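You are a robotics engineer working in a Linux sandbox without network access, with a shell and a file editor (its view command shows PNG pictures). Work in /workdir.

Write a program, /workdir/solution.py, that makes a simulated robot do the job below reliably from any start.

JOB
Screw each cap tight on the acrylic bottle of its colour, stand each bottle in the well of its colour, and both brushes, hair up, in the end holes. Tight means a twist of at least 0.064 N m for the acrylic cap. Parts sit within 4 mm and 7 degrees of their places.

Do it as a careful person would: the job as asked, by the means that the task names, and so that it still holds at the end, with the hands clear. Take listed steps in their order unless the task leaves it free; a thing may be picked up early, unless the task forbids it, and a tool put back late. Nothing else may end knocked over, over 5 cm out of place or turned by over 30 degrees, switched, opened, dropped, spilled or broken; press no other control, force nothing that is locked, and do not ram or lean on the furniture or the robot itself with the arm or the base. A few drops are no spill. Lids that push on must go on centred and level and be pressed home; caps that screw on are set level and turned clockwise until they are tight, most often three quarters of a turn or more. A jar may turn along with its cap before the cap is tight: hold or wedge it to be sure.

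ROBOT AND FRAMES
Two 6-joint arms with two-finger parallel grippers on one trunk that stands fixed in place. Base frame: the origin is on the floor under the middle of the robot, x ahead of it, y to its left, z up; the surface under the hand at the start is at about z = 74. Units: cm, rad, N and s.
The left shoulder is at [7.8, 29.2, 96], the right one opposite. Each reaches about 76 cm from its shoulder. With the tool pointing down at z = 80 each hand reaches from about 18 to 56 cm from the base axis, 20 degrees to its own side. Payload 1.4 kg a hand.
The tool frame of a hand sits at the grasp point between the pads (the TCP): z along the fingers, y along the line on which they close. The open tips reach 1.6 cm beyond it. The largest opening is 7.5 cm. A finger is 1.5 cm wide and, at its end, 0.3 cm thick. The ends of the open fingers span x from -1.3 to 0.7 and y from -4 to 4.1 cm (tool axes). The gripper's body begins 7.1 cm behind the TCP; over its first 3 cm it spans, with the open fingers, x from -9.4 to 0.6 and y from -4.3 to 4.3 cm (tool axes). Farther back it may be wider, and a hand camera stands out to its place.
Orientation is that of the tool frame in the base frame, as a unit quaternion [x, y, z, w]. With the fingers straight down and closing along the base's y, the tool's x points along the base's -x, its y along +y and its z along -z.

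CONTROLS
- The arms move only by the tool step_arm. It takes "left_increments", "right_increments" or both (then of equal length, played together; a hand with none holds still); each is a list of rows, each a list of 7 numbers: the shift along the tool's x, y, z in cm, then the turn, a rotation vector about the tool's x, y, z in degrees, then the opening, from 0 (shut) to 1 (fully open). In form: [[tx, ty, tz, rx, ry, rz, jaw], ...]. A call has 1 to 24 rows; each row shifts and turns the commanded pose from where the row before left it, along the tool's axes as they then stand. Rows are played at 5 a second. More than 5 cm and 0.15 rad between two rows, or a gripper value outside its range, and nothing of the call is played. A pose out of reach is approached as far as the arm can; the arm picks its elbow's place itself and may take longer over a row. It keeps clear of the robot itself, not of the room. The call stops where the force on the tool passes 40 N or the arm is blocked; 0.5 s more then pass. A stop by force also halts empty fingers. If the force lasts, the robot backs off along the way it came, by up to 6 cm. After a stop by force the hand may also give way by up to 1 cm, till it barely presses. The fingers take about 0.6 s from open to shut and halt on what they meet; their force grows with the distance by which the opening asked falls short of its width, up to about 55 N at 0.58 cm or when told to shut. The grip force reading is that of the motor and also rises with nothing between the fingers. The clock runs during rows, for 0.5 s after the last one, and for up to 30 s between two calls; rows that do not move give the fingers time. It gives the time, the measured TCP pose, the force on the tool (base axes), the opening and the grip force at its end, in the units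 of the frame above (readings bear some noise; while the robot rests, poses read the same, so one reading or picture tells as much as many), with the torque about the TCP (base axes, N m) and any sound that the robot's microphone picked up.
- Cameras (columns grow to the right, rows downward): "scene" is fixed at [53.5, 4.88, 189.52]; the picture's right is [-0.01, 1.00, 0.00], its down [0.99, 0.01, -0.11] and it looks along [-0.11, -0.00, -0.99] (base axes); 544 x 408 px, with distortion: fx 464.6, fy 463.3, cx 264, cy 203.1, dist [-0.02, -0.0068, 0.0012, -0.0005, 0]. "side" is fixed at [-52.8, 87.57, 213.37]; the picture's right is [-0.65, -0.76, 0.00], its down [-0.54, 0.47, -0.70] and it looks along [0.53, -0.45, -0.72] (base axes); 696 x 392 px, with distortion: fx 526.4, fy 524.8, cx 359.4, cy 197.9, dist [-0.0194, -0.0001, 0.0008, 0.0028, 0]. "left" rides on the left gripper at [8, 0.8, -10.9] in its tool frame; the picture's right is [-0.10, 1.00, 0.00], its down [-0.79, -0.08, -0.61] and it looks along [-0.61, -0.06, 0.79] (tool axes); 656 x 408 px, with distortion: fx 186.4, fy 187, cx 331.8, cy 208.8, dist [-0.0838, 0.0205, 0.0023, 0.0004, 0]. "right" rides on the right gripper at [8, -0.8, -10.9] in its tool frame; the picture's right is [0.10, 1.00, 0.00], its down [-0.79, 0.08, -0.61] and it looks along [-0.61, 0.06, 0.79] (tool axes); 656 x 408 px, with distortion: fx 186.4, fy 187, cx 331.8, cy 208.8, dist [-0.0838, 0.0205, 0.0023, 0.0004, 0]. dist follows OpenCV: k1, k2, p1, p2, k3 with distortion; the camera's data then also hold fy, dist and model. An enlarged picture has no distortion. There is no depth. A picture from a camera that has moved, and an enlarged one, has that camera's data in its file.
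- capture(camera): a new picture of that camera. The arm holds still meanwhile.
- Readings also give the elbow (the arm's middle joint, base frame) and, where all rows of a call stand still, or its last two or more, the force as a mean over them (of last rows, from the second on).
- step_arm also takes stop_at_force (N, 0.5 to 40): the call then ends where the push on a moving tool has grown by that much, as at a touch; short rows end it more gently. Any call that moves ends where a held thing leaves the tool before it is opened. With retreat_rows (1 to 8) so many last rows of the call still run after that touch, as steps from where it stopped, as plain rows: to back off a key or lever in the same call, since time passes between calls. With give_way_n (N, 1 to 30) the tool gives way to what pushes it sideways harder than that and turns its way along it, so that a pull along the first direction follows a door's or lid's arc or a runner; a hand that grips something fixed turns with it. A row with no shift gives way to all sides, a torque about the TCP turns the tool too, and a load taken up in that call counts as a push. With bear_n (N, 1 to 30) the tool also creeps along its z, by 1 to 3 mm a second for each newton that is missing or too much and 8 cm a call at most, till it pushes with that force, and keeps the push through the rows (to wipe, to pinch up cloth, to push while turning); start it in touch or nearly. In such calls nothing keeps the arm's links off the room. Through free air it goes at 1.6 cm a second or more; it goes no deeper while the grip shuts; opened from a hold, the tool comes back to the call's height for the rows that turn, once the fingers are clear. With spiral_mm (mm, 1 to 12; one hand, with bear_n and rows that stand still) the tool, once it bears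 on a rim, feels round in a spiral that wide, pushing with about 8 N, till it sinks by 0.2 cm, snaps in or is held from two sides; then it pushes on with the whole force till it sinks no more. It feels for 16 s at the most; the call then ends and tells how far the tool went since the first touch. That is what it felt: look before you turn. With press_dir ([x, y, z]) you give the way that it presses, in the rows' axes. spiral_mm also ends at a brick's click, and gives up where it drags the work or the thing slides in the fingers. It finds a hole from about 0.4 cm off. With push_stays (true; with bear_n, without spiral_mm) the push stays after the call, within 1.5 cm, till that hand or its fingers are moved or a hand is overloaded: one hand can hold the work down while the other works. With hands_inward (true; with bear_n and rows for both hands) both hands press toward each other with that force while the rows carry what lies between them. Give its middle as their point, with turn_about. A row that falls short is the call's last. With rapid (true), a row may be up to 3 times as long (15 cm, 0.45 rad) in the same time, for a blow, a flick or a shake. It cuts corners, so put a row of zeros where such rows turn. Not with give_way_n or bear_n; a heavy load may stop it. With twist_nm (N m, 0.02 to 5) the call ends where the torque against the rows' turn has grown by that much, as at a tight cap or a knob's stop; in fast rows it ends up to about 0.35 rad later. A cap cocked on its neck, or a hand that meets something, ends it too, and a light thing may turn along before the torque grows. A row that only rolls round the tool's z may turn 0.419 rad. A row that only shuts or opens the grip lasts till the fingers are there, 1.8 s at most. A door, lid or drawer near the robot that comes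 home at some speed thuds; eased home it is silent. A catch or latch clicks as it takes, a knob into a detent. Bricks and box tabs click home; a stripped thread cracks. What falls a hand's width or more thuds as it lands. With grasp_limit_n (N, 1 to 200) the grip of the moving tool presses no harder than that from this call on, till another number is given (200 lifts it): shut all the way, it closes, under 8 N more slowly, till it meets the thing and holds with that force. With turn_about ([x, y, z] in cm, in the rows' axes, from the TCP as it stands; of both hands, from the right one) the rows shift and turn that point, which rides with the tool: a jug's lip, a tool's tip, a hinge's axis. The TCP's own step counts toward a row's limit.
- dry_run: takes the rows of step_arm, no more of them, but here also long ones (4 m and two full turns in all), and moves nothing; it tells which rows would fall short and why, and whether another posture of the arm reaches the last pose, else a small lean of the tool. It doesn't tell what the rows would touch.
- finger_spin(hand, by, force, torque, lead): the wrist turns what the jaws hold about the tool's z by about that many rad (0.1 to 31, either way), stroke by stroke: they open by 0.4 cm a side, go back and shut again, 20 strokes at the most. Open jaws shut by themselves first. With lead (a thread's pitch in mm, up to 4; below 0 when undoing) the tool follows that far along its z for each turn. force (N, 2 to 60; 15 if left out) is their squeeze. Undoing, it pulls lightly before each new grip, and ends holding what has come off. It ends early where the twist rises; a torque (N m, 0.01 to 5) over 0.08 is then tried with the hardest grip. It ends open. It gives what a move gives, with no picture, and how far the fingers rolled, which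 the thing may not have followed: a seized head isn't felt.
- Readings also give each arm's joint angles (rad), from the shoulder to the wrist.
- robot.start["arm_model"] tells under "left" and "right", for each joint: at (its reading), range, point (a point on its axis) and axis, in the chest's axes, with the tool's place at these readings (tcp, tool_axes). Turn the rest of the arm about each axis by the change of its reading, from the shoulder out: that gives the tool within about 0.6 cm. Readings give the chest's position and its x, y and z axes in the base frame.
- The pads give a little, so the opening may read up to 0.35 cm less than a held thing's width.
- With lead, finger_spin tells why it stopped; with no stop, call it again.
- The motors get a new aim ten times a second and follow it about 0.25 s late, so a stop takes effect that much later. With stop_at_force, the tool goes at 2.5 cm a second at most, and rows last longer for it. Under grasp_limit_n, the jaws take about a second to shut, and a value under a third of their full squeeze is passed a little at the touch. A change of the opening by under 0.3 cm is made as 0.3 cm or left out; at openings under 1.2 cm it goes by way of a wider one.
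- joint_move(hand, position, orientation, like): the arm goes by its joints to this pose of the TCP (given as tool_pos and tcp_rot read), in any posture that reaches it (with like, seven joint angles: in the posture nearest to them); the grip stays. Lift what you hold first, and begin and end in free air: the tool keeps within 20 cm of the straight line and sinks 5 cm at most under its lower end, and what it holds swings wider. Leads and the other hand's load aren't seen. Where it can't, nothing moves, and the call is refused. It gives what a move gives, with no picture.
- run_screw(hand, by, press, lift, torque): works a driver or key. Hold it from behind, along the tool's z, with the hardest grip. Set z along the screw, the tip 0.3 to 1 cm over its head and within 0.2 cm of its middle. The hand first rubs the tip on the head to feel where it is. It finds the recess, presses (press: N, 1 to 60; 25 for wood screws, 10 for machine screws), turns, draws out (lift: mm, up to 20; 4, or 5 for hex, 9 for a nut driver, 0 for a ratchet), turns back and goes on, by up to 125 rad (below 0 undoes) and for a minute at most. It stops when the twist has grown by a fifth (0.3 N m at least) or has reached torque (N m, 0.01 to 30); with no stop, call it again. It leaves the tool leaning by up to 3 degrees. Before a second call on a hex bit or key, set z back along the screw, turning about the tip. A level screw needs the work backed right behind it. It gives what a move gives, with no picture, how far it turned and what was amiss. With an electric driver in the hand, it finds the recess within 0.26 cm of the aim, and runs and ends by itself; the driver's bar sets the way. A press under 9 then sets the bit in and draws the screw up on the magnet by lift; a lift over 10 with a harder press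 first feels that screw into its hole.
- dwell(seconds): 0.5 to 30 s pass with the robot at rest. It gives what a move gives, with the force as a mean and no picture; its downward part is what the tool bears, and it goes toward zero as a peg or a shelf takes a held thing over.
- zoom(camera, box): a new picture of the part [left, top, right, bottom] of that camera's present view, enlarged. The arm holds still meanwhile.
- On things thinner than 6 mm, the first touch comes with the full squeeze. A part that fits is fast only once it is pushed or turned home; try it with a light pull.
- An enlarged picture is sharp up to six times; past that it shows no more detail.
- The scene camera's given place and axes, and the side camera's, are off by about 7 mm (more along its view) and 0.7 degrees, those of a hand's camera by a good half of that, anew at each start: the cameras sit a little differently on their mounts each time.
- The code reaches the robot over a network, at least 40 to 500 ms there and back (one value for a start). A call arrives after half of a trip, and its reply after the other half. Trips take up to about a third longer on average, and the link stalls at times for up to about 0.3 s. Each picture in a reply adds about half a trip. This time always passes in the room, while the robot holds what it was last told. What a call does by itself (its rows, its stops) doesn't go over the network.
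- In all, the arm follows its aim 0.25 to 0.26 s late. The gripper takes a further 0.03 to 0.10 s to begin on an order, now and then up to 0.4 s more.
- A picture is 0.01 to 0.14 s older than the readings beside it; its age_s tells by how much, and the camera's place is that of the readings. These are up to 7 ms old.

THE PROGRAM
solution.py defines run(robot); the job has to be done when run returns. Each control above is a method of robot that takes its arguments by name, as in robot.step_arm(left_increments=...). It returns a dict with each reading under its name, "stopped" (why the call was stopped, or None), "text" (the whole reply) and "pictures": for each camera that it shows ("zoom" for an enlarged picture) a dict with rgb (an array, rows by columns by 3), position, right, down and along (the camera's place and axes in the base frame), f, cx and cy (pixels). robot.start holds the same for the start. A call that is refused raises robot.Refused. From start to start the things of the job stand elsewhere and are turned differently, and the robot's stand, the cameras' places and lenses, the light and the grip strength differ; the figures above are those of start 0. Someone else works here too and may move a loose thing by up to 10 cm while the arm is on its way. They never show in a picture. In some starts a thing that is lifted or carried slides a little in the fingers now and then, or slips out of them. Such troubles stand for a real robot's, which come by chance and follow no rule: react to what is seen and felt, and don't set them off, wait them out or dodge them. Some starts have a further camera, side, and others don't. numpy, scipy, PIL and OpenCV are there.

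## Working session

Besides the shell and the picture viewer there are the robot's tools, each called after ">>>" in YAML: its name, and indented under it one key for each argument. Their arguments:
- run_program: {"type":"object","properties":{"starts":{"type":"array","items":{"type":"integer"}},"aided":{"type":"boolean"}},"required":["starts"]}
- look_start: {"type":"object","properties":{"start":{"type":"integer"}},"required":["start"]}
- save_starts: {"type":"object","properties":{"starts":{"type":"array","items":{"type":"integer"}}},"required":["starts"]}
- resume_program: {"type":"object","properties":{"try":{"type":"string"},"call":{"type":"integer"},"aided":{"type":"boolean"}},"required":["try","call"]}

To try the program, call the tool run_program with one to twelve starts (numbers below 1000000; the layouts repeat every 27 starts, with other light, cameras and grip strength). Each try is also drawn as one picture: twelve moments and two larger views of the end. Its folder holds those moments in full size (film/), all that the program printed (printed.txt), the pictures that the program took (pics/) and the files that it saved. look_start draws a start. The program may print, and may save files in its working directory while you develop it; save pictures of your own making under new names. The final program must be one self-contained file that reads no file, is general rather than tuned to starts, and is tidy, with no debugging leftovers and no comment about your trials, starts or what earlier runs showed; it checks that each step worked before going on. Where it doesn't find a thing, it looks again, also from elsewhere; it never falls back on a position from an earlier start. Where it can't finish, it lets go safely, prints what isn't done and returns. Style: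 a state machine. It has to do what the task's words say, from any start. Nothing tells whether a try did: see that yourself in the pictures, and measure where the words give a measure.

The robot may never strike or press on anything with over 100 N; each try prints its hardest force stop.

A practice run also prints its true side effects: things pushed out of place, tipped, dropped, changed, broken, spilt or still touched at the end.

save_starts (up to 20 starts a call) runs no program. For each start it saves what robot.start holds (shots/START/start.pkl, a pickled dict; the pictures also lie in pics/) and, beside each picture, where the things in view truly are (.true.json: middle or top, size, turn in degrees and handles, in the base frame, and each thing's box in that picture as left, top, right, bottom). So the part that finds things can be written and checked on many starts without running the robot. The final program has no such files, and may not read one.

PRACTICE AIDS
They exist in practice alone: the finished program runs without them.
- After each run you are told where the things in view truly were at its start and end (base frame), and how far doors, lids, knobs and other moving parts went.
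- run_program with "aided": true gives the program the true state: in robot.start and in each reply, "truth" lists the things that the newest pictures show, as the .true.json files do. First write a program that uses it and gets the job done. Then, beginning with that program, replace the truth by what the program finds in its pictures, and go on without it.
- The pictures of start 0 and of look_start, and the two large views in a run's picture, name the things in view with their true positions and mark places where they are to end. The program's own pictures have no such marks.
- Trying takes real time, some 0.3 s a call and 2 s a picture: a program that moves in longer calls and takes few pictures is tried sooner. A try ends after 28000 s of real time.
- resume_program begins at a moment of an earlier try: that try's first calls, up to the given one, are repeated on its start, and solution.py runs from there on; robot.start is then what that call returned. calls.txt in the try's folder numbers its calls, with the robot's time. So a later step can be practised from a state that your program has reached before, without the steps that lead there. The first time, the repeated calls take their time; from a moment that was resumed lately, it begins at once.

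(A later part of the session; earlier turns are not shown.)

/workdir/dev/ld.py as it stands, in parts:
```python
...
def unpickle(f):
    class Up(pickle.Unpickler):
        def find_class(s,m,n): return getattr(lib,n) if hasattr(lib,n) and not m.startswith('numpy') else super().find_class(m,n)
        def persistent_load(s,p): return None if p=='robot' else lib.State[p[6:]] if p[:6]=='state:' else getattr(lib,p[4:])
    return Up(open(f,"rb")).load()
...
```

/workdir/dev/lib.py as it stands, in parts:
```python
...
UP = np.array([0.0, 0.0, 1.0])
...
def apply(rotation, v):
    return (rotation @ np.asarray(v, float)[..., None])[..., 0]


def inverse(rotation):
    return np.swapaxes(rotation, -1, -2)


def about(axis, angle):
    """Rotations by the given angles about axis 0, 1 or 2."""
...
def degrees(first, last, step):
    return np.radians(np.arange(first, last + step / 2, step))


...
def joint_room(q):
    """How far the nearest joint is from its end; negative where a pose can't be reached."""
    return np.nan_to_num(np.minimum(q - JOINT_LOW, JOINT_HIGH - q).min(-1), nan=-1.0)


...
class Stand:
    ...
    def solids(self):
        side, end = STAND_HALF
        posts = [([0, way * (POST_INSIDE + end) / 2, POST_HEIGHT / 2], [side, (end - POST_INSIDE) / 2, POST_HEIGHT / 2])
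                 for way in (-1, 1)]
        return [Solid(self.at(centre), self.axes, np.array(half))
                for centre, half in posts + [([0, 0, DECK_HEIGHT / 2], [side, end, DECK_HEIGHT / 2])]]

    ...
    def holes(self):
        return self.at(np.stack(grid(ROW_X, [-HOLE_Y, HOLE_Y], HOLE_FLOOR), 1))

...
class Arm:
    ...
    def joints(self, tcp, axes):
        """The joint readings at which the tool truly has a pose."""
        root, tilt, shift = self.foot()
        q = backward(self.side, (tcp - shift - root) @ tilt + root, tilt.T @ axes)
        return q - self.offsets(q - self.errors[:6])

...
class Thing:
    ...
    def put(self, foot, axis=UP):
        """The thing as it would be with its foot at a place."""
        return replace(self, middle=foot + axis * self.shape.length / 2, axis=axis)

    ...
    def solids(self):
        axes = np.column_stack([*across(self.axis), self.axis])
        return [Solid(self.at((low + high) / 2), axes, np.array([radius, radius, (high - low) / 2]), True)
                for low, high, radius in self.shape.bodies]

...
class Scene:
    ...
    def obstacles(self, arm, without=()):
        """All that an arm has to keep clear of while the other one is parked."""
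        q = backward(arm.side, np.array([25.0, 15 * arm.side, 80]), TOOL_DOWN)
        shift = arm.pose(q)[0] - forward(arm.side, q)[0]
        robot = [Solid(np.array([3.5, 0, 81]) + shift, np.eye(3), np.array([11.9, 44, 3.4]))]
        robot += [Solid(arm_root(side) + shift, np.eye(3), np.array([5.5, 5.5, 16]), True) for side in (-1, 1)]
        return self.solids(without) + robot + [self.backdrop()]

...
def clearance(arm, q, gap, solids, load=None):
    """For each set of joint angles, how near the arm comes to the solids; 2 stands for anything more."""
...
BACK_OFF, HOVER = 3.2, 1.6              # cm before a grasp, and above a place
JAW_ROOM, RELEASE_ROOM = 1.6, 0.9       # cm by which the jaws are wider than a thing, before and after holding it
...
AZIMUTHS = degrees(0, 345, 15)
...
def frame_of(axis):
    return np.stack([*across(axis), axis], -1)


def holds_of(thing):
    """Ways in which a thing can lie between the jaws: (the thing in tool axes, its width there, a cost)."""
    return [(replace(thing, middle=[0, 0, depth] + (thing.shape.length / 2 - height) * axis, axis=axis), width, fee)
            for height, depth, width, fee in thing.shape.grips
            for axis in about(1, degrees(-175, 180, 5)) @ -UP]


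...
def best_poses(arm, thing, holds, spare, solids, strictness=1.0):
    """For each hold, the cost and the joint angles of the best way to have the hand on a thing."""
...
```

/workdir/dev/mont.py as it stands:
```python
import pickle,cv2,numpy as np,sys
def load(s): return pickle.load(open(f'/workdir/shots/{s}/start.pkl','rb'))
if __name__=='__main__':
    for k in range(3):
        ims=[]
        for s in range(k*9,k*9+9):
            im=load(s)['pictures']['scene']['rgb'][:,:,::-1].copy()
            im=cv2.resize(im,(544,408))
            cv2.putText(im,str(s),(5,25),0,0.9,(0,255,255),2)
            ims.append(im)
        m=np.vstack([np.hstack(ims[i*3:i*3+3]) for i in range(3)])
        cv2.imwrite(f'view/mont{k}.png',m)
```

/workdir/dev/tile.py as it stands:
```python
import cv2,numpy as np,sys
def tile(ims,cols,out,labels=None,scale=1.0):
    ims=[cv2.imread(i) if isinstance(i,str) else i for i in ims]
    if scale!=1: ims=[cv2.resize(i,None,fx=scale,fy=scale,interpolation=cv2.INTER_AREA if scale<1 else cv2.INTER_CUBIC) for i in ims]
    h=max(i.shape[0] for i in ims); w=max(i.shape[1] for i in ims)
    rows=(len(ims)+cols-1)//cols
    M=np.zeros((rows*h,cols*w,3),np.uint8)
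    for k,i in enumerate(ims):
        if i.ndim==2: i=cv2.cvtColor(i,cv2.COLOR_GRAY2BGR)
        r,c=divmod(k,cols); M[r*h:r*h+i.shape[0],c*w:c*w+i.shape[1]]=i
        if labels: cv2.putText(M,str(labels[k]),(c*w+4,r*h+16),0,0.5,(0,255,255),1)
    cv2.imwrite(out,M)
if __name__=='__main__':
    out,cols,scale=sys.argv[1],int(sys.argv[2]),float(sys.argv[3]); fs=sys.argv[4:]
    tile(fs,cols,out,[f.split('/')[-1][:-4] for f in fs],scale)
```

```bash
cd /workdir && cat parts/90_hands* parts/95_job*
```

```text
# ------------------------------------------------------------------ skills

GRIP_FORCE, HARDEST_GRIP = 22, 200      # N
SEATING_PUSH = 7
TURNING_PUSH, HARDEST_PUSH = 27, 33     # N; the push wedges a bottle on the board, so that it doesn't turn along
TWIST, PROVING_TWIST = 0.05, 0.075      # N m at which a stroke ends
PITCH = 0.3                             # cm that a cap sinks in one turn
TCP = np.zeros(3)


class Worker(Surveyor):
    """Takes things, sets them down and turns caps, checking each step by camera and by feel."""

    def come_over(self, arm, q, place):
        """Take a hand high above joint angles, and check that the things round a place are still there."""
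        way = rise(arm, q, CEILING)
        if way is None:
            raise Trouble(f"the {arm.name} arm can't come down there")
        self.move(arm, way[-1])
        view = arm.camera.look(np.vstack([cube(place, 11), cube(arm.pose()[0], 3)]))
        for thing in self.scene.things():
            if thing.middle is not None and norm(thing.middle - place) < 24:
                sighting = refit(self.scene, thing, [view], self.rng, arm.load_solids())
                if sighting and sighting.is_absent():
                    thing.middle = None
                    raise Trouble(f"{thing} is no longer where it was")
        return view

    def inspect(self, arm, thing, view=None, shapes=None):
        """Measure a resting thing from close by."""
        view = view or arm.camera.look(thing.corners(1))
        solids, guess = self.scene.solids([thing]) + arm.load_solids(), self.scene.settled(thing)
        for shift in (0.25, 0.8):
            sighting = max((fit_thing(guess.shaped(shape), [view], solids, resting_spread(guess, shift), self.rng)
                            for shape in shapes or thing.looks()), key=Sighting.merit)
            if sighting.fits():
                return thing.update(sighting.thing)
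        thing.middle = None
        raise Trouble(f"{thing} is not to be seen where it should be")

    def inspect_load(self, arm, view):
        """Measure how a thing lies in the fingers; gives how far its ends have slid."""
        before, pose = arm.load, arm.pose()
        sightings = [fit_thing(before.carried(*pose), [view], [], spread, self.rng, pose[1][:, 1])
                     for spread in ((0.06, 0.1, 0.1, 0.008, 0.015), (0.1, 0.5, 0.6, 0.02, 0.2))]
        best = sightings[int(sightings[1].fit.count() > 1.15 * sightings[0].fit.count())]
        if not best.fits():
            raise Trouble(f"{before} is not to be seen in the fingers")
        arm.load = best.thing.seen_from(*pose)
        return norm(arm.load.at([0, before.shape.length]) - before.at([0, before.shape.length])).max()

    def approach(self, arm, tcp, axes, thing, width):
        """Bring the open jaws to just short of a grasp."""
        q = arm.joints(tcp - BACK_OFF * axes[:, 2], axes)
        self.come_over(arm, q, thing.middle)
        arm.grip(width + JAW_ROOM, GRIP_FORCE)
        self.move(arm, q, 2.0)

    def close_on(self, arm, tcp, axes, thing, width, force):
        arm.settle(arm.glide(tcp, axes, 0.8), 0.09, TCP)
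        arm.grip(0, force)
        if abs(arm.gap + 0.1 - width) > 0.4:
            raise Trouble(f"the fingers have missed {thing}")

    def pick(self, transfer):
        arm, thing = transfer.arm, transfer.thing
        tcp, axes = arm.pose(transfer.pick)
        self.approach(arm, tcp, axes, thing, transfer.width)
        for _ in range(3):
            self.inspect(arm, thing)
            planned, (tcp, axes) = tcp, pose_to_hold(thing.as_gripped(), transfer.held, axes)
            if clearance(arm, arm.joints(tcp, axes), arm.gap, self.scene.obstacles(arm, [thing])) < -0.15:
                raise Trouble(f"there is no room for the fingers at {thing}")
            if norm(tcp - planned) < 0.35:
                break
            arm.glide(tcp - BACK_OFF * axes[:, 2], axes)
        self.close_on(arm, tcp, axes, thing, transfer.width, GRIP_FORCE)
        held = thing.seen_from(*arm.pose())
        arm.load = replace(held, middle=held.middle * [1, 0, 1], axis=unit(held.axis * [1, 0, 1]))
        thing.middle = None

    def bring(self, arm, goals):
        """Carry the load to a little above the handiest of some goals; gives that goal."""
        for _ in range(4):
            goal, q = handiest(self.scene, arm, goals)
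            tcp, axes = arm.pose(q)
            above = arm.joints(tcp + (self.scene.depth_of(goal) + HOVER) * UP, axes)
            if self.inspect_load(arm, self.come_over(arm, above, goal.middle)) < 0.5:
                self.move(arm, above, 2.0)
                return goal
        raise Trouble(f"{arm.load} keeps sliding in the fingers")

    def line_up(self, arm, goal, onto, height):
        """Measure the load and its goal in one picture until one hangs over the other; gives the tool's goal."""
        scene = self.scene
        for _ in range(4):
            load = arm.load.carried(*arm.pose())
            target = onto.corners(0.5) if onto else cube(goal.at(scene.depth_of(goal)), 5 * scene.is_home(goal))
            view, seen = arm.camera.look(np.vstack([load.corners(0.8), target])), goal
            self.inspect_load(arm, view)
            if onto:
                self.inspect(arm, onto, view, [BOTTLE])
                seen = goal.put(onto.at(CAP_SET))
            elif scene.is_home(goal):
                stand = fit_stand(scene.stand, view, scene.clutter() + arm.load_solids(), 0.25, self.rng)
                if stand is None:
                    raise Trouble("the stand is not to be seen where it should be")
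                seen = goal.put(stand.at(scene.stand.local(goal.at(0))))
            tcp, axes = pose_to_hold(seen, arm.load, arm.pose()[1])
            if norm((arm.load.carried(*arm.pose()).at(0) - seen.at(0))[:2]) < 0.4:
                return tcp, axes
            arm.settle(arm.glide(tcp + height * UP, axes), 0.15, arm.load.at(0))
        raise Trouble(f"{arm.load} can't be lined up with its place")

    def lower(self, arm, goal, onto):
        """Take the load down to its goal; if it meets a rim, lift it and line it up anew."""
        depth = self.scene.depth_of(goal)
        stages = [(0.2, 0), (0, SEATING_PUSH)] if onto else [(depth - 0.9, 0)] * int(depth > 1) + [(-0.12, 0)]
        for _ in range(4):
            tcp, axes = self.line_up(arm, goal, onto, depth + HOVER)
            arm.settle(arm.glide(tcp + (depth + 0.35) * UP, axes, 0.6), 0.07 if depth else 0.2, arm.load.at(0))
            for height, push in stages:
                arm.glide(tcp + height * UP, axes, 0.4, push)
                lag = arm.pose()[0][2] - tcp[2] - height
                if lag > (0.15 if push else 0.5):
                    break
            else:
                return
            arm.glide(tcp + (depth + HOVER) * UP, axes)
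        raise Trouble(f"{arm.load} doesn't go into its place")

    def let_go(self, arm):
        """Open the fingers a little and draw them back."""
        tcp, axes = arm.pose()
        arm.load = None
        arm.grip(arm.gap + RELEASE_ROOM)
        arm.glide(tcp - BACK_OFF * axes[:, 2], axes)

    def place(self, arm, thing, goals, onto=None):
        goal = self.bring(arm, goals)
        if onto:
            onto.capping = True
        self.lower(arm, goal, onto)
        if onto:
            onto.update(onto.shaped(LOOSE))
        else:
            thing.update(goal)
        self.let_go(arm)
        self.inspect(arm, onto or thing)

    def stroke(self, arm, tcp, arc, push, twist):
        """Press the gripped cap down and turn it along an arc; gives the angle and whether the twist ended it."""
        sinking = np.outer(np.arange(len(arc)) * TURNING_STEP * PITCH / (2 * np.pi), UP)
        path = arm.joints(tcp - sinking, arc)
        arm.follow(path[:1], push=push)
        stopped = arm.send(arm.aims_along(path, 2.0, 0.125, push), twist_nm=twist)
        if stopped and "torque" not in stopped:
            raise Trouble(f"the {arm.name} arm was stopped: {stopped}")
        angle = norm(to_vector(arm.pose()[1] @ arc[0].T))
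        if not stopped:
            arm.follow(path[-1:])
        arm.grip(CAP_GRIP[2] + JAW_ROOM)
        if stopped:
            arm.anchor()
        arm.follow(arm.joints(tcp, arc[min(int(angle / TURNING_STEP), len(arc) - 1)::-1]))
        return angle, bool(stopped)

    def tighten(self, bottle, arm, arc):
        """Turn a cap stroke by stroke until the twist rises, and then prove it tight with a harder twist."""
        height, depth, width, _ = CAP_GRIP
        self.approach(arm, bottle.at(bottle.shape.rim + height + depth), arc[0], bottle, width)
        left, push, proving = (bottle.shape.rim - CAP_TIGHT) * 2 * np.pi / PITCH, TURNING_PUSH, False
        for _ in range(16):
            self.inspect(arm, bottle, shapes=SCREWING)
            tcp = bottle.at(bottle.shape.rim + height + depth)
            self.close_on(arm, tcp, arc[0], bottle, width, HARDEST_GRIP)
            steps = 3 if proving else int(abs(left) / TURNING_STEP) + 3
            angle, stopped = self.stroke(arm, tcp, arc[:steps + 1], push, PROVING_TWIST if proving else TWIST)
            if proving and stopped:
                break
            left, push, proving = left - angle, min(push + 2 * proving, HARDEST_PUSH), stopped
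        else:
            raise Trouble(f"the cap on {bottle} doesn't come tight")
        arm.glide(tcp + BACK_OFF * UP, arc[0])
        self.inspect(arm, bottle, shapes=SCREWING)
        if bottle.shape not in SCREWING[-2:]:
            raise Trouble(f"the cap on {bottle} has stuck before it is down")
        bottle.update(bottle.shaped(CAPPED))
        bottle.capping = False
# ----------------------------------------------------------- state machine

MOST_FAILURES, MOST_STEPS, MOST_SEARCHES = 5, 240, 3


class State(Enum):
    START, SURVEY, CHOOSE, PICK, PLACE, TIGHTEN, RECOVER, VERIFY, FINISH, DONE = range(10)


class Job:
    """Each state is a method of the same name that gives the next state."""

    def __init__(self, robot):
        self.robot, self.worker = robot, Worker(robot)
        self.scene, self.state = self.worker.scene, State.START
        self.calibrated, self.early_views = [], []
        self.transfer, self.origin, self.turning, self.subject = None, None, None, None
        self.searches = 0                   # surveys since anything was last moved
        self.setbacks = 0                   # troubles since a step last went well

    def run(self):
        for step in range(MOST_STEPS + 2):
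            if step == MOST_STEPS or self.setbacks > 2 * MOST_FAILURES:
                self.state = State.FINISH
            try:
                self.state = getattr(self, self.state.name.lower())()
            except (Trouble, self.robot.Refused) as trouble:
                print(f"{self.state.name}: {trouble}")
                self.setbacks += 1
                if self.subject:
                    self.subject.failures += 1
                self.state, self.subject = State.DONE if self.state is State.FINISH else State.RECOVER, None
            if self.state is State.DONE:
                break
        for line in self.undone() or ["All caps are tight, and all bottles and brushes stand in their places."]:
            print(line)

    def start(self):
        worker = self.worker
        for arm in worker.arms:
            arm.anchor()
        worker.park_both()
        self.scene.stand = self.scene.board = None
        worker.find_stand()
        for arm in worker.arms[::-1]:
            worker.calibrate(arm)
        self.early_views = [view for views in worker.located.values() for view in views]
        self.scene.hues = self.scene.stand.hues(self.early_views)
        return State.SURVEY

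    def survey(self):
        self.searches += 1
        views, self.early_views = self.early_views, []
        self.worker.survey(views)
        self.scene.lay_rests()
        return State.SURVEY if self.scene.missing() and self.searches < MOST_SEARCHES else State.CHOOSE

    def choose(self):
        """Caps come first, then the wells, then the brushes; what can't be done now is passed over."""
        scene, self.subject = self.scene, None
        usable = [thing for thing in scene.things() if thing.middle is not None and thing.failures < MOST_FAILURES]
        for bottle in usable:
            if bottle.capping and bottle.shape is not BOTTLE:
                self.turning = next(iter(turners(scene, bottle, [bottle])), None)
                if self.turning:
                    self.subject = bottle
                    return State.TIGHTEN
        bottles = [bottle for bottle in scene.bottles if bottle in usable]
        pairs = [(bottle, scene.caps[bottle.paint]) for bottle in bottles
                 if bottle.shape is BOTTLE and scene.caps[bottle.paint] in usable or bottle.shape is not BOTTLE and bottle.capping]
        homeless = [thing for thing in usable if len(scene.homes(thing)) and not thing.capping and not scene.is_home(thing)]
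        for plan, cases in ((toward_capping, pairs), (toward_home, [(t,) for t in homeless if t.shape is not BRUSH]),
                            (toward_home, [(t,) for t in homeless if t.shape is BRUSH])):
            for transfer in chain((plan(scene, *case) for case in cases),
                                  (make_room(scene, thing) for case in cases for thing in case if thing in usable)):
                if transfer:
                    self.transfer, self.subject, self.origin = transfer, transfer.thing, replace(transfer.thing)
                    return State.PICK
        return State.VERIFY

    def pick(self):
        self.searches = 0
        self.worker.pick(self.transfer)
        return State.PLACE

    def place(self):
        transfer = self.transfer
        self.worker.place(transfer.arm, transfer.thing, [(transfer.goal, 0.0)], transfer.onto)
        self.setbacks = 0
        return State.CHOOSE

    def tighten(self):
        self.searches = 0
        self.worker.tighten(self.subject, *self.turning)
        self.setbacks = 0
        return State.CHOOSE

    def recover(self):
        self.free_hands()
        return State.START if self.scene.hues is None else State.SURVEY

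    def free_hands(self):
        """Set down what a hand still holds, and take the open fingers away from whatever they are at."""
        worker = self.worker
        for arm in worker.arms:
            if arm.parked:
                continue
            arm.anchor()
            if arm.load is not None and arm.gap > 0.5 and self.setbacks < 3:
                origin = self.origin
                places = [option for options in stopovers(self.scene, origin, origin.middle) for option in options]
                worker.place(arm, self.transfer.thing, places + [(origin, 0.0)] * (not origin.is_askew()))
            elif arm.opening == 0:
                worker.let_go(arm)

    def verify(self):
        views, stand = [], self.scene.stand
        self.subject = None
        for y in (-10, 10, 0):
            views += filter(None, [self.worker.look_at(cube(stand.at([0, y, 7]), 10), (27, 34), views)])
        review(self.scene, views, self.worker.rng)
        return State.SURVEY if self.undone() and self.searches < MOST_SEARCHES else State.FINISH

    def finish(self):
        self.free_hands()
        self.worker.park_both()
        return State.DONE

    def undone(self):
        scene = self.scene
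        lines = [f"Not done: the cap on {bottle} is not tight." for bottle in scene.bottles
                 if bottle.shape is not CAPPED or bottle.capping]
        return lines + [f"Not done: {thing} is not in its place." for thing in scene.bottles + scene.brushes
                        if not scene.is_home(thing)]


def run(robot):
    Job(robot).run()
```

```bash
cd /workdir && ls dev && cat dev/go.sh dev/build.sh dev/harness.py dev/trace.py dev/ld.py dev/lg.sh dev/ed.py 2>/dev/null; nproc; free -g
```

```text
base.py
build.sh
cal0.pkl
ck_s0cal.pkl
ck_s6above.pkl
ck_s6cal.pkl
close0.pkl
ed.py
exp1.py
exp10.py
exp11.py
exp2.py
exp3.py
exp4.py
exp5.py
exp6.py
exp7.py
exp8.py
exp9.py
fit0.py
fit1.py
fit2.py
go.sh
grid.py
harness.py
ld.py
lg.sh
lib.py
mk_close.py
mk_poses.py
mont.py
plan_all.sh
poses.pkl
survey0.pkl
survey11.pkl
survey16.pkl
survey2.pkl
survey24.pkl
survey26.pkl
survey28.pkl
survey4.pkl
survey6.pkl
survey8.pkl
t_b.py
t_bar.py
t_cal.py
t_chroma.py
t_dbg.py
t_drift.py
t_find.py
t_fitv.py
t_k.py
t_lock.py
t_model.py
t_model2.py
t_plan.py
t_prof.py
t_rec.py
t_refit.py
t_sends.py
t_stand.py
tile.py
trace.py
trace_cfg.py
truth.py
#!/bin/bash
# go.sh "python config line(s)": build with harness; e.g. go.sh "RESUME=('019_start2',80); MODES={None:'0b'}"
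cd /workdir; python3 - "$1" <<'Q'
import sys
open('dev/trace_cfg.py','w').write(open('dev/trace.py').read().replace('#CONFIG',sys.argv[1]))
Q
dev/build.sh dev/harness.py dev/trace_cfg.py
#!/bin/bash
# build.sh [extra files]: parts + extras -> solution.py ; parts -> dev/lib.py
cd /workdir
python3 - "$@" <<'P'
import sys,glob
src='\n\n\n'.join(open(f).read().strip('\n') for f in sorted(glob.glob('parts/*.py')))+'\n'
open('dev/lib.py','w').write(src)
open('solution.py','w').write(src+''.join('\n\n'+open(f).read() for f in sys.argv[1:]))
P
python3 -m py_compile solution.py
import pickle, time, traceback
np.set_printoptions(precision=2,suppress=True,linewidth=200)
_S1,_S2=SCREWING[1:3]
LOGF=open('log.txt','w')
def P(*a): print(*a,file=LOGF,flush=True)
class Counting:
    """robot wrapper that counts calls (for resume_program) """
    def __init__(s,robot,n=0): s.__dict__.update(r=robot,n=n,start=robot.start,Refused=robot.Refused,last=robot.start,t=robot.start['t'],truth=[])
    def __getattr__(s,k):
        f=getattr(s.r,k)
        def g(**kw):
            s.last=f(**kw); s.n+=1; s.t=s.last.get('t',s.t)
            if s.last.get('pictures') and s.last.get('truth') is not None: s.truth=s.last['truth']
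            if s.last.get('stopped'): P('   [call %d %s stopped: %s]'%(s.n,k,s.last['stopped']))
            odd={k:v for k,v in s.last.items() if not k.startswith(('left_','right_','chest')) and 'joints allow' not in k and k not in ('stopped','text','t','pictures','truth')}
            if odd and k!='zoom': P('   [call %d %s]'%(s.n,str(odd)[:300]))
            return s.last
        return g
def dump(path,robot,obj):
    class Pk(pickle.Pickler):
        def persistent_id(s,o):
            if o is robot: return 'robot'
            if isinstance(o,type) and globals().get(o.__name__) is o: return 'cls:'+o.__name__
            if isinstance(o,State): return 'state:'+o.name
            if isinstance(o,Shape): return next(('cls:'+k for k in ('CAP','BOTTLE','CAPPED','LOOSE','BRUSH','_S1','_S2') if globals()[k] is o),None)
        def reducer_override(s,o):
            if isinstance(o,View):
                return (object.__new__,(View,),{k:(None if k=='hidden' else v) for k,v in o.__dict__.items() if k not in ('edge_field','tint','softened','rgb')})
            return NotImplemented
    with open(path,'wb') as f: Pk(f).dump(obj)
def load_state(path,robot):
    class Up(pickle.Unpickler):
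        def persistent_load(s,p): return robot if p=='robot' else State[p[6:]] if p[:6]=='state:' else globals()[p[4:]]
    return Up(open(path,'rb')).load()
RESUME=None
MODES={}
#CONFIG
_T0=time.process_time(); REC=[]
def _truth_of(thing,scene):
    """nearest true thing of that kind, in my frame"""
    R=_R[0]; st=[t for t in R.truth if t['name']=='paint stand']
    if st: _R[1]=Stand(*st[0]['centre'][:2],np.radians(st[0]['yaw']+90))
    if _R[1] is None or scene.stand is None: return None
    name={'cap':'acrylic cap','bottle':'acrylic bottle','brush':'shader brush'}[thing.shape.name]
    ref=thing.at(4.4) if name=='acrylic bottle' else thing.middle
    C=[(scene.stand.at(_R[1].local(np.array(t['centre']))),t) for t in R.truth if t['name']==name]
    if not C: return None
    c,t=min(C,key=lambda x:norm(x[0]-ref)); return ref-c,t
def _err(thing,scene):
    x=_truth_of(thing,scene)
    return '' if x is None else 'err %s tilt %.1f/%s'%(x[0],np.degrees(thing.tilt()),x[1]['tilt'])
def _near(name,p):
    C=[t for t in _R[0].truth if t['name']==name]
    if not C or _R[1] is None: return None
    p=_R[1].at(_J[0].scene.stand.local(p)); t=min(C,key=lambda t:norm(t['centre']-p)); return t['centre'],t['yaw'],t['tilt']
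_R=[None,None]; _J=[None]
def wrap(cls,name,before=None,after=None):
    f=getattr(cls,name) if isinstance(cls,type) else globals()[name]
    def g(*a,**k):
        if before: before(*a,**k)
        r=f(*a,**k)
        if after: after(r,*a,**k)
        return r
    if isinstance(cls,type): setattr(cls,name,g)
    else: globals()[name]=g
def slim(v):
    w=object.__new__(View); w.__dict__.update({k:x for k,x in v.__dict__.items() if k not in('rgb','hidden','edge_field','tint','softened')}); return w
def _look(view,cam,points):
    view.call=_R[0].n
    if isinstance(cam,HandCamera): view.hand=(cam.arm.pose(),cam.arm.gap)
wrap(Camera,'look',after=_look)
_deep=[0]
def _fit(r,thing,views,solids,spread,rng=None,side=None,slack=0.001):
    if _J[0].state.name not in('SURVEY','VERIFY'):
        REC.append(dict(thing=replace(thing),views=[slim(v) for v in views],solids=solids,spread=spread,side=side,slack=slack,out=r.thing,share=r.fit.share(),truth=_truth_of(r.thing,_J[0].scene)))
        if slack<.01: P('      fit #%d %s L%.2f sp %.2f share %.2f n %d paint %.2f d %s %s'%(views[0].call,thing.shape.name,thing.shape.length,spread[1],r.fit.share(),r.fit.count(),r.painted,r.thing.middle-thing.middle,_err(r.thing,_J[0].scene)))
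        elif r.is_absent(): P('      ABSENT #%d %s share %.2f n %d paint %.2f'%(views[0].call,thing,r.fit.share(),r.fit.count(),r.painted))
wrap(None,'fit_thing',after=_fit)
wrap(None,'fit_stand',after=lambda r,stand,view,*a: P('      stand #%d'%view.call,r and (r.origin-stand.origin,round(np.degrees(r.yaw-stand.yaw),2))))
wrap(Arm,'settle',after=lambda r,a,q,tol,pt: P('      settle %.2f/%.2f n%d'%(a.miss(q,pt),tol,_R[0].n)))
wrap(Arm,'calibrate',after=lambda r,a,v: len(v)>=8 and P('   cal',a.name,len(v),'%.2f'%r,np.degrees(a.errors[:6]),a.errors[6:9],np.degrees(a.errors[9:14]),a.errors[14:17]))
SENDS=[]
def _send(r,a,aims,**o):
    import sys
    names=[]; f=sys._getframe()
    while f:
        if f.f_code.co_name not in('g','_send','run','<module>','_run_code'): names.append(f.f_code.co_name)
        f=f.f_back
    SENDS.append(dict(n=_R[0].n,t=_R[0].t,side=a.side,aims=np.array(aims),q=a.q,force=a.force,moment=_R[0].last[a.name+'_moment'],gap=a.gap,where=names[:5],stopped=r,errors=a.errors))
wrap(Arm,'send',after=_send)
def _glide(r,a,tcp,axes,stride=1.0,push=0.0):
    if stride==0.4: P('      down push %d: off %s F %s'%(push,a.pose()[0]-tcp,a.force))
wrap(Arm,'glide',after=_glide)
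wrap(Worker,'close_on',after=lambda r,w,a,tcp,axes,th,width,f: P('      closed gap %.2f off %s'%(a.gap,a.pose()[0]-tcp)))
wrap(Worker,'inspect_load',after=lambda r,w,a,v: P('    load',a.load.middle,a.load.axis,'slid %.2f'%r))
wrap(Worker,'stroke',after=lambda r,w,a,tcp,arc,push,tw: P('    stroke %.0f of %d stopped %s'%(np.degrees(r[0]),10*len(arc)-10,r[1]),_near('acrylic cap',tcp),_near('acrylic bottle',tcp)))
def _placed(r,w,arm,thing,goals,onto=None):
    t=onto or thing
    P('    placed',t,t.at(0),'home' if w.scene.is_home(t) else '',_near({'cap':'acrylic cap','bottle':'acrylic bottle','brush':'shader brush'}[thing.shape.name],t.middle),onto and _near('acrylic bottle',t.middle))
wrap(Worker,'place',after=_placed)
def _survey(r,job):
    for t in job.scene.things(): P('     ',t,t.shape.length,'MISSING' if t.middle is None else (t.middle,_err(t,job.scene)))
wrap(Job,'survey',after=_survey)
def _desc(t):
    tcp,ax=t.arm.pose(t.pick)
    return '%s %s cost %.2f lean %.0f held %.0f from %s -> %s %s%s'%(t.thing,t.arm.name,t.cost,np.degrees(np.arccos(-ax[2,2])),np.degrees(np.arctan2(t.held.axis[0],-t.held.axis[2])),t.thing.middle,t.goal.at(0),'LYING' if t.goal.tilt()>1 else '','ONTO' if t.onto else '')
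def _state(name):
    f=getattr(Job,name)
    def g(job):
        R=_R[0]
        if name in('choose','survey') and job.scene.hues is not None: dump('ck_%d.pkl'%R.n,R,job)
        P('%s call %d t %.0f cpu %.0f'%(name.upper(),R.n,R.t,time.process_time()-_T0),_desc(job.transfer) if name=='pick' else job.subject if name=='tighten' else '')
        try: return f(job)
        except Exception as e:
            P('  !!! %r'%e, '' if isinstance(e,Trouble) else traceback.format_exc()); raise
    setattr(Job,name,g)
for _n in 'start survey choose pick place tighten recover verify finish'.split(): _state(_n)
import os
START=int(os.getcwd().split('start')[-1].split('_')[0])
def _limit(job):
    m=MODES.get(START,MODES.get(None))
    if m is None or job.scene.hues is None: return
    sc=job.scene
    for t in sc.bottles+sc.caps+sc.brushes:
        want=('b' in m) if t.shape is BRUSH else str(t.paint) in m
        if not want: t.failures=99
    if all(sc.is_home(t) or t.failures>=MOST_FAILURES for t in sc.bottles+sc.brushes):
        if '+' in m:
            MODES[START]=None
            for t in sc.bottles+sc.caps+sc.brushes: t.failures%=99
        else: job.searches=9
wrap(Job,'choose',before=_limit)
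def run(robot):
    R=_R[0]=Counting(robot,RESUME[1] if RESUME else 0)
    _J[0]=load_state('/workdir/runs/%s/ck_%d.pkl'%RESUME,R) if RESUME else Job(R)
    if RESUME: _J[0].early_views=[]
    try: _J[0].run()
    finally:
        dump('rec.pkl',R,REC); dump('sends.pkl',R,SENDS); print('calls',R.n,'t',R.t,'cpu %.0f'%(time.process_time()-_T0))
import os; os.environ["OPENBLAS_NUM_THREADS"]="1"
import sys,pickle; sys.path.insert(0,'/workdir/dev')
import lib,__main__
from lib import *
lib._S1,lib._S2=SCREWING[1:3]
from tile import tile
np.set_printoptions(precision=2,suppress=True,linewidth=200)
def unpickle(f):
    class Up(pickle.Unpickler):
        def find_class(s,m,n): return getattr(lib,n) if hasattr(lib,n) and not m.startswith('numpy') else super().find_class(m,n)
        def persistent_load(s,p): return None if p=='robot' else lib.State[p[6:]] if p[:6]=='state:' else getattr(lib,p[4:])
    return Up(open(f,"rb")).load()
import json,glob
def pic(f):
    j=json.load(open(f[:-4]+'.json')); j['rgb']=cv2.imread(f)[:,:,::-1].copy(); return j
from mont import load
from truth import truth
class FakeRobot:
    def __init__(s,st): s.start=st
def axis_of(t):
    y,k=np.radians(t['yaw']),np.radians(t['tilt']); return about(2,y)@about(0,k)@UP
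def true_scene(s,T=None):
    T=T or truth(s); r=FakeRobot(load(s%27 if s>39 else s)); arms=[Arm(r,h) for h in('left','right')]; sc=Scene(arms)
    S=[t for t in T if t['name']=='paint stand'][0]; sc.stand=Stand(*S['centre'][:2],np.radians(S['yaw']+90)); sc.lay_board()
    for name,L in (('acrylic bottle',sc.bottles[::-1]),('acrylic cap',sc.caps[::-1]),('shader brush',sc.brushes)):
        for t,th in zip([t for t in T if t['name']==name],L): th.middle=np.array(t['centre'],float); th.axis=axis_of(t)
    return sc
def draw(v,pts,col=(0,255,0),im=None,use=None):
    im=v.rgb[:,:,::-1].copy() if im is None else im
    px=v.project(pts)
    for p in (px if use is None else px[use]): cv2.circle(im,tuple(np.clip(p,-1e4,1e4).round().astype(int)),1,col,-1)
    return im
def survey(s):
    """recorded survey of start s, and the true things in its frame"""
    D=unpickle(f'/workdir/dev/survey{s}.pkl'); st=D['stand']
    for v in D['over']+D['sweep']+D['cal'][0]+D['cal'][1]:
        if v.hidden is not None: v.hidden=v.hidden.astype(np.float32)
    sc=true_scene(s); R=st.axes@sc.stand.axes.T
    for c in sc.caps:
        if c.tilt()>0.05:
            l=(c.middle-sc.board.centre)@sc.board.axes
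            out=sc.board.axes@([np.sign(l[0]),0,0] if BOARD_HALF[0]-abs(l[0])<BOARD_HALF[1]-abs(l[1]) else [0,np.sign(l[1]),0])
            t=c.tilt(); c.axis=np.cos(t)*UP+np.sin(t)*out
    for t in sc.things(): t.middle=st.at(sc.stand.local(t.middle)); t.axis=R@t.axis
    sc.stand=st; sc.lay_board()
    D['true']=sc; return D
SURVEYS=[0,2,4,6,8,11,16,24,26,28]
#!/bin/bash
# lg.sh run [from-call [to-call]] : compact log
awk -v a=${2:-0} -v b=${3:-99999} '/^[A-Z]+ call/{on=($3>=a && $3<b)} on' /workdir/runs/$1/log.txt | grep -v "^      the \|^      a brush\|^   cal " | cut -c1-${W:-170}
def sub(f,a,b,n=1):
    f='/workdir/'+f if not f.startswith('/') else f
    s=open(f).read(); assert s.count(a)>=1,(f,a); assert n==0 or s.count(a)==1,('ambiguous',f,a); open(f,'w').write(s.replace(a,b))
def between(f,a,b,new):
    f='/workdir/'+f; s=open(f).read(); i=s.index(a); j=len(s) if b is None else s.index(b,i); open(f,'w').write(s[:i]+new+s[j:])
2
               total        used        free      shared  buff/cache   available
Mem:               3           0           3           0           0           3
Swap:              0           0           0
```

View /workdir/start0/pics/000_scene.png

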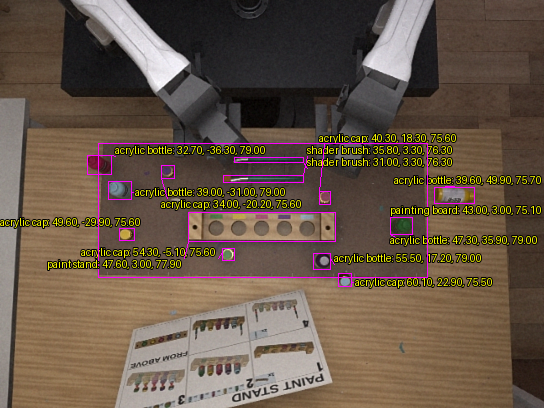

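View /workdir/start0/pics/000_side.png

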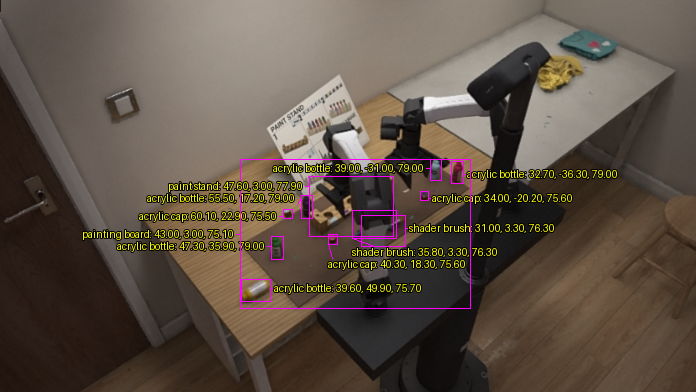

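```bash
cd /workdir && ls runs | tail -30; ls runs/020_start2 | head -40; cat dev/t_plan.py dev/plan_all.sh dev/truth.py; du -sh runs; df -h /workdir | tail -1
```

```text
005_start7
006_start0
007_start0
008_start0
009_start0
010_start6
011_start6
012_start6
013_start6
014_start6
015_start0
016_start0
017_start0
018_start11
018_start16
018_start2
018_start21
018_start24
018_start26
018_start28
018_start4
018_start6
018_start8
019_start2
020_start1
020_start13
020_start2
020_start26
020_start5
020_start9
calls.txt
ck_138.pkl
ck_171.pkl
ck_193.pkl
ck_282.pkl
ck_308.pkl
ck_330.pkl
ck_352.pkl
ck_360.pkl
ck_393.pkl
ck_403.pkl
ck_437.pkl
ck_447.pkl
ck_48.pkl
ck_480.pkl
ck_81.pkl
film
film.png
log.txt
pics
printed.txt
rec.pkl
sends.pkl
solution.py
import sys,time; sys.path.insert(0,'/workdir/dev')
from ld import *
def prep(s):
    sc=true_scene(s)
    for c in sc.caps:
        if c.tilt()>0.05:
            l=(c.middle-sc.board.centre)@sc.board.axes
            out=sc.board.axes@([np.sign(l[0]),0,0] if BOARD_HALF[0]-abs(l[0])<BOARD_HALF[1]-abs(l[1]) else [0,np.sign(l[1]),0])
            t=c.tilt(); c.axis=np.cos(t)*UP+np.sin(t)*out
    b=sc.brushes; mid=(b[0].middle+b[1].middle)/2; ax=b[0].axis
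    side=np.cross(UP,ax)
    for h in (4.1,12.9):
        sc.rests.append(Solid((mid+(h-9.75)*ax)*[1,1,0]+[0,0,75.1],np.column_stack([side,ax,UP]),np.array([abs((b[0].middle-mid)@side)+1.6,.55,1.1])))
    for a in sc.arms: a.q=parking(a); a.parked=True
    return sc
def desc(t):
    tcp,ax=t.arm.pose(t.pick)
    return '%s%s %s cost %.2f lean %.0f held %.0f from %s -> %s %s'%(t.thing.shape.name,t.thing.paint,t.arm.name[0],t.cost,np.degrees(np.arccos(-ax[2,2])),np.degrees(np.arctan2(t.held.axis[0],-t.held.axis[2])),t.thing.middle,t.goal.at(0),'LYING' if t.goal.tilt()>1 else '')
def commit(t):
    print('    ',desc(t)); t.thing.middle,t.thing.axis=t.goal.middle,t.goal.axis
def cap_step(sc,p):
    b,c=sc.bottles[p],sc.caps[p]
    def turnable(bb): return bb.tilt()<.1 and any(turning_arc(sc,a,bb,[b,c]) is not None for a in sc.arms)
    if not turnable(b): return next_transfer(sc,b,c.middle,suits=turnable),None
    if c.is_askew(): return next_transfer(sc,c,b.middle,suits=lambda p:True),None
    g=c.put(b.at(CAP_SET)); return next_transfer(sc,c,b.middle,g),g
if __name__=='__main__':
  for s in map(int,sys.argv[1:]):
    t0=time.time(); sc=prep(s); print('== start',s,sc.stand.origin,np.degrees(sc.stand.yaw))
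    for it in range(30):
        todo=[p for p in range(5) if sc.bottles[p].shape is BOTTLE]
        if not todo: break
        for p in todo:
            t,g=cap_step(sc,p)
            if t: break
            print('     skip',p,sc.caps[p].middle,sc.caps[p].tilt()>.1,sc.bottles[p].middle)
        else:
            g=None; t=make_room(sc,sc.caps[todo[0]]); print('     make room')
            if not t: print('NONE'); break
        commit(t)
        if t.goal is g: b=sc.bottles[p]; foot=b.at(0); b.shape=CAPPED; b.middle=b.put(foot).middle
    for b,f in list(zip(sc.bottles,sc.stand.wells()))+list(zip(sc.brushes,sc.stand.holes())):
        g=b.put(f)
        for k in range(4):
            t=next_transfer(sc,b,f,g)
            if not t: print('NONE',b.shape.name,b.middle); break
            commit(t)
            if t.goal is g: break
    print('   time %.1f'%(time.time()-t0))
cd /workdir; dev/build.sh; (python3 dev/t_plan.py $(seq 0 13) > /tmp/plan1.txt & python3 dev/t_plan.py $(seq 14 26) > /tmp/plan2.txt; wait); cat /tmp/plan1.txt /tmp/plan2.txt > /tmp/plan.txt; grep -c cost /tmp/plan.txt; awk '/==/{s=$3} /NONE|skip|LYING/{print s,$0} /time/{t=t" "$2} END{print t}' /tmp/plan.txt | uniq
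import json,glob,numpy as np
def truth(s):
    out=[]
    for f in sorted(glob.glob(f'/workdir/shots/{s}/pics/*.true.json')):
        for t in json.load(open(f))['things']:
            if not any(o['name']==t['name'] and np.allclose(o['centre'],t['centre'],atol=.15) for o in out): out.append(t)
    return out
if __name__=='__main__':
  for s in range(30):
    T=truth(s)
    print('==',s)
    for n in ['acrylic bottle','acrylic cap','shader brush','paint stand','painting board']:
        print('  ',n[-6:],' '.join('(%g,%g,%g%s%s)'%(*t['centre'],(' y%g'%t['yaw']) if (t['tilt'] or n[:3]!='acr') else '',(' T%g'%t['tilt']) if t['tilt'] else '') for t in T if t['name']==n))
    o=[t for t in T if t['name'] not in ['acrylic bottle','acrylic cap','shader brush','paint stand','painting board']]
    if o: print(o)
1.7G	runs
/dev/vda        252G  3.7G   78G   5% /
```

```bash
cd /workdir && dev/build.sh && cat > dev/t_b2.py <<'E'
import sys; sys.path.insert(0,'/workdir/dev')
from ld import *
job=unpickle('runs/020_start2/ck_308.pkl'); sc=job.scene
for a in sc.arms: print(a.name,a.parked,a.q)
print(sc.stand.origin,sc.stand.yaw)
for r in sc.rests: print(r)
for b in sc.brushes:
    print(b.middle,b.axis,b.failures)
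    H=holds_of(b)
    for arm in sc.arms:
        ob=sc.obstacles(arm,[b])
        c,q=best_poses(arm,b,H,JAW_ROOM,ob)
        ok=np.flatnonzero(np.isfinite(c))
        print(arm.name,'pick',len(ok),[(i//72,(i%72)*5-175) for i in ok][:100])
        for f in sc.stand.holes():
            c,q=best_poses(arm,b.put(f),H,RELEASE_ROOM,ob)
            ok=np.flatnonzero(np.isfinite(c))
            print(arm.name,'hole',f,len(ok),[(i//72,(i%72)*5-175) for i in ok][:100])
E
python3 dev/t_b2.py | cut -c1-700
```

```text
left False [ 0.75  0.94  1.    0.73  1.55 -0.09]
right True [-1.57  0.09  1.66  1.41  1.57 -0.  ]
[46.99  3.14 74.6 ] 0.017128368087727483
Solid(centre=array([35.09,  8.84, 74.6 ]), axes=array([[ 0.01,  1.  ,  0.  ],
       [-1.  ,  0.01,  0.  ],
       [ 0.  ,  0.  ,  1.  ]]), half=array([0.55, 2.4 , 1.65]), round=False)
Solid(centre=array([35.22,  0.04, 74.6 ]), axes=array([[ 0.01,  1.  ,  0.  ],
       [-1.  ,  0.01,  0.  ],
       [ 0.  ,  0.  ,  1.  ]]), half=array([0.55, 2.4 , 1.65]), round=False)
Solid(centre=array([30.25,  8.75, 74.6 ]), axes=array([[ 0.01,  1.  ,  0.  ],
       [-1.  ,  0.01,  0.  ],
       [ 0.  ,  0.  ,  1.  ]]), half=array([0.55, 2.4 , 1.65]), round=False)
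Solid(centre=array([30.38, -0.04, 74.6 ]), axes=array([[ 0.01,  1.  ,  0.  ],
       [-1.  ,  0.01,  0.  ],
       [ 0.  ,  0.  ,  1.  ]]), half=array([0.55, 2.4 , 1.65]), round=False)
[35.18  3.18 76.28] [ 0.01 -1.   -0.01] 0
left pick 63 [(np.int64(0), np.int64(70)), (np.int64(0), np.int64(75)), (np.int64(0), np.int64(80)), (np.int64(0), np.int64(85)), (np.int64(0), np.int64(90)), (np.int64(0), np.int64(95)), (np.int64(0), np.int64(100)), (np.int64(0), np.int64(105)), (np.int64(0), np.int64(110)), (np.int64(0), np.int64(115)), (np.int64(0), np.int64(120)), (np.int64(0), np.int64(125)), (np.int64(0), np.int64(130)), (np.int64(0), np.int64(135)), (np.int64(0), np.int64(140)), (np.int64(1), np.int64(100)), (np.int64(1), np.int64(105)), (np.int64(1), np.int64(110)), (np.int64(1), np.int64(115)), (np.int64(1), np.int64(120)), (np.int64(1), np.int64(125)), (np.int64(1), np.int64(130)), (np.int64(1), np.int64(135)), (n
left hole [ 47.66 -12.15  75.2 ] 0 []
left hole [47.13 18.45 75.2 ] 0 []
right pick 52 [(np.int64(0), np.int64(-110)), (np.int64(0), np.int64(-105)), (np.int64(0), np.int64(-100)), (np.int64(0), np.int64(-95)), (np.int64(0), np.int64(-90)), (np.int64(0), np.int64(-85)), (np.int64(0), np.int64(-80)), (np.int64(0), np.int64(-75)), (np.int64(0), np.int64(-70)), (np.int64(0), np.int64(-65)), (np.int64(0), np.int64(-60)), (np.int64(0), np.int64(-55)), (np.int64(0), np.int64(-50)), (np.int64(1), np.int64(-110)), (np.int64(1), np.int64(-105)), (np.int64(1), np.int64(-100)), (np.int64(1), np.int64(-95)), (np.int64(1), np.int64(-90)), (np.int64(1), np.int64(-85)), (np.int64(1), np.int64(-80)), (np.int64(1), np.int64(-75)), (np.int64(1), np.int64(-70)), (np.int64(1), np.in
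right hole [ 47.66 -12.15  75.2 ] 0 []
right hole [47.13 18.45 75.2 ] 0 []
[30.39  3.09 76.26] [ 0.01 -1.   -0.02] 0
left pick 58 [(np.int64(0), np.int64(65)), (np.int64(0), np.int64(70)), (np.int64(0), np.int64(75)), (np.int64(0), np.int64(80)), (np.int64(0), np.int64(85)), (np.int64(0), np.int64(90)), (np.int64(0), np.int64(95)), (np.int64(0), np.int64(100)), (np.int64(0), np.int64(105)), (np.int64(0), np.int64(110)), (np.int64(0), np.int64(115)), (np.int64(0), np.int64(120)), (np.int64(0), np.int64(125)), (np.int64(0), np.int64(130)), (np.int64(0), np.int64(135)), (np.int64(0), np.int64(140)), (np.int64(1), np.int64(100)), (np.int64(1), np.int64(105)), (np.int64(1), np.int64(110)), (np.int64(1), np.int64(115)), (np.int64(1), np.int64(120)), (np.int64(1), np.int64(125)), (np.int64(1), np.int64(130)), (np
left hole [ 47.66 -12.15  75.2 ] 0 []
left hole [47.13 18.45 75.2 ] 0 []
right pick 55 [(np.int64(0), np.int64(-115)), (np.int64(0), np.int64(-110)), (np.int64(0), np.int64(-105)), (np.int64(0), np.int64(-100)), (np.int64(0), np.int64(-95)), (np.int64(0), np.int64(-90)), (np.int64(0), np.int64(-85)), (np.int64(0), np.int64(-80)), (np.int64(0), np.int64(-75)), (np.int64(0), np.int64(-70)), (np.int64(0), np.int64(-65)), (np.int64(0), np.int64(-60)), (np.int64(0), np.int64(-55)), (np.int64(0), np.int64(-50)), (np.int64(1), np.int64(-115)), (np.int64(1), np.int64(-110)), (np.int64(1), np.int64(-105)), (np.int64(1), np.int64(-100)), (np.int64(1), np.int64(-95)), (np.int64(1), np.int64(-90)), (np.int64(1), np.int64(-85)), (np.int64(1), np.int64(-80)), (np.int64(1), np.
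right hole [ 47.66 -12.15  75.2 ] 0 []
right hole [47.13 18.45 75.2 ] 0 []
```

```bash
cd /workdir && cat > dev/t_b2.py <<'E'
import sys; sys.path.insert(0,'/workdir/dev')
from ld import *
job=unpickle('runs/020_start2/ck_308.pkl'); sc=job.scene
b=sc.brushes[0]
H=holds_of(b)[:72]
for arm in sc.arms:
  ob=sc.obstacles(arm,[b])
  for f in sc.stand.holes():
    thing=b.put(f)
    helds=np.array([h[0] for h in H])[:,None]
    frames = frame_of(np.array([held.axis for held in helds[:, 0]]))
    axes = frame_of(thing.axis) @ about(2, AZIMUTHS) @ inverse(frames)[:, None]
    tcp = thing.middle - apply(axes, np.array([held.middle for held in helds[:, 0]])[:, None])
    q = arm.joints(np.stack([tcp, tcp - BACK_OFF * axes[..., 2], tcp + 4.5 * UP, tcp + 8 * UP]), axes)
    room=joint_room(q)
    print(arm.name,f)
    for i in range(0,72,2):
        ok=room[:,i].min(0)>.06
        if ok.any():
            cl=clearance(arm,q[:,i][:,ok],1.95,ob).min(0); cl2=clearance(arm,q[:,i][:,ok],1.95,thing.solids()).min(0)
            print('  ',i*5-175,'lean %.0f'%np.degrees(np.arccos(-axes[i,0,2,2])),ok.sum(),'room %.2f'%room[:,i].min(0).max(),'clear %.2f self %.2f'%(cl.max(),cl2.max()))
E
python3 dev/t_b2.py | cut -c1-700
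```

```text
left [ 47.66 -12.15  75.2 ]
   -55 lean 55 1 room 0.11 clear -1.55 self 0.13
   -45 lean 45 2 room 0.12 clear 1.46 self 0.13
   35 lean 35 3 room 0.19 clear 0.95 self -1.40
   45 lean 45 7 room 0.74 clear 1.37 self -0.63
   55 lean 55 7 room 1.06 clear 1.45 self 0.13
   65 lean 65 9 room 1.00 clear 1.47 self 0.13
   75 lean 75 9 room 0.66 clear 0.51 self 0.13
   85 lean 85 7 room 0.41 clear -0.38 self 0.13
   95 lean 95 1 room 0.11 clear -2.96 self 0.12
left [47.13 18.45 75.2 ]
   -75 lean 75 1 room 0.07 clear 1.57 self 0.13
   -65 lean 65 4 room 0.22 clear 2.00 self 0.13
   -55 lean 55 4 room 0.38 clear 2.00 self 0.13
   -45 lean 45 4 room 0.42 clear 2.00 self 0.13
   -35 lean 35 6 room 0.41 clear 2.00 self 0.13
   -25 lean 25 6 room 0.38 clear 2.00 self 0.13
   -15 lean 15 6 room 0.33 clear 2.00 self 0.13
   -5 lean 5 7 room 0.27 clear 2.00 self -1.02
   5 lean 5 15 room 0.20 clear 2.00 self -1.53
   15 lean 15 15 room 0.51 clear 2.00 self -1.23
   25 lean 25 13 room 0.80 clear 2.00 self -1.39
   35 lean 35 13 room 1.04 clear 2.00 self -1.40
   45 lean 45 11 room 0.86 clear 2.00 self -0.63
   55 lean 55 11 room 0.73 clear 2.00 self 0.13
   65 lean 65 11 room 0.58 clear 2.00 self 0.13
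   75 lean 75 7 room 0.45 clear 1.88 self 0.13
   85 lean 85 2 room 0.10 clear 0.13 self 0.12
right [ 47.66 -12.15  75.2 ]
   -65 lean 65 3 room 0.21 clear 2.00 self 0.13
   -55 lean 55 4 room 0.38 clear 2.00 self 0.13
   -45 lean 45 5 room 0.46 clear 2.00 self 0.13
   -35 lean 35 5 room 0.40 clear 1.94 self 0.13
   -25 lean 25 4 room 0.35 clear 1.98 self 0.13
   -15 lean 15 5 room 0.29 clear 2.00 self 0.13
   -5 lean 5 6 room 0.23 clear 2.00 self -1.02
   5 lean 5 16 room 0.15 clear 2.00 self -1.53
   15 lean 15 14 room 0.48 clear 1.81 self -1.23
   25 lean 25 12 room 0.78 clear 1.92 self -1.39
   35 lean 35 12 room 1.07 clear 1.96 self -1.40
   45 lean 45 12 room 0.91 clear 2.00 self -0.63
   55 lean 55 11 room 0.75 clear 2.00 self 0.13
   65 lean 65 10 room 0.58 clear 2.00 self 0.13
   75 lean 75 7 room 0.42 clear 1.42 self 0.13
   85 lean 85 1 room 0.17 clear -1.59 self 0.12
right [47.13 18.45 75.2 ]
   45 lean 45 2 room 0.27 clear 2.00 self -0.63
   55 lean 55 6 room 0.75 clear 2.00 self 0.13
   65 lean 65 7 room 1.04 clear 2.00 self 0.13
   75 lean 75 8 room 0.79 clear 2.00 self 0.13
   85 lean 85 8 room 0.43 clear 0.13 self 0.12
   95 lean 95 6 room 0.18 clear -2.34 self 0.12
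```

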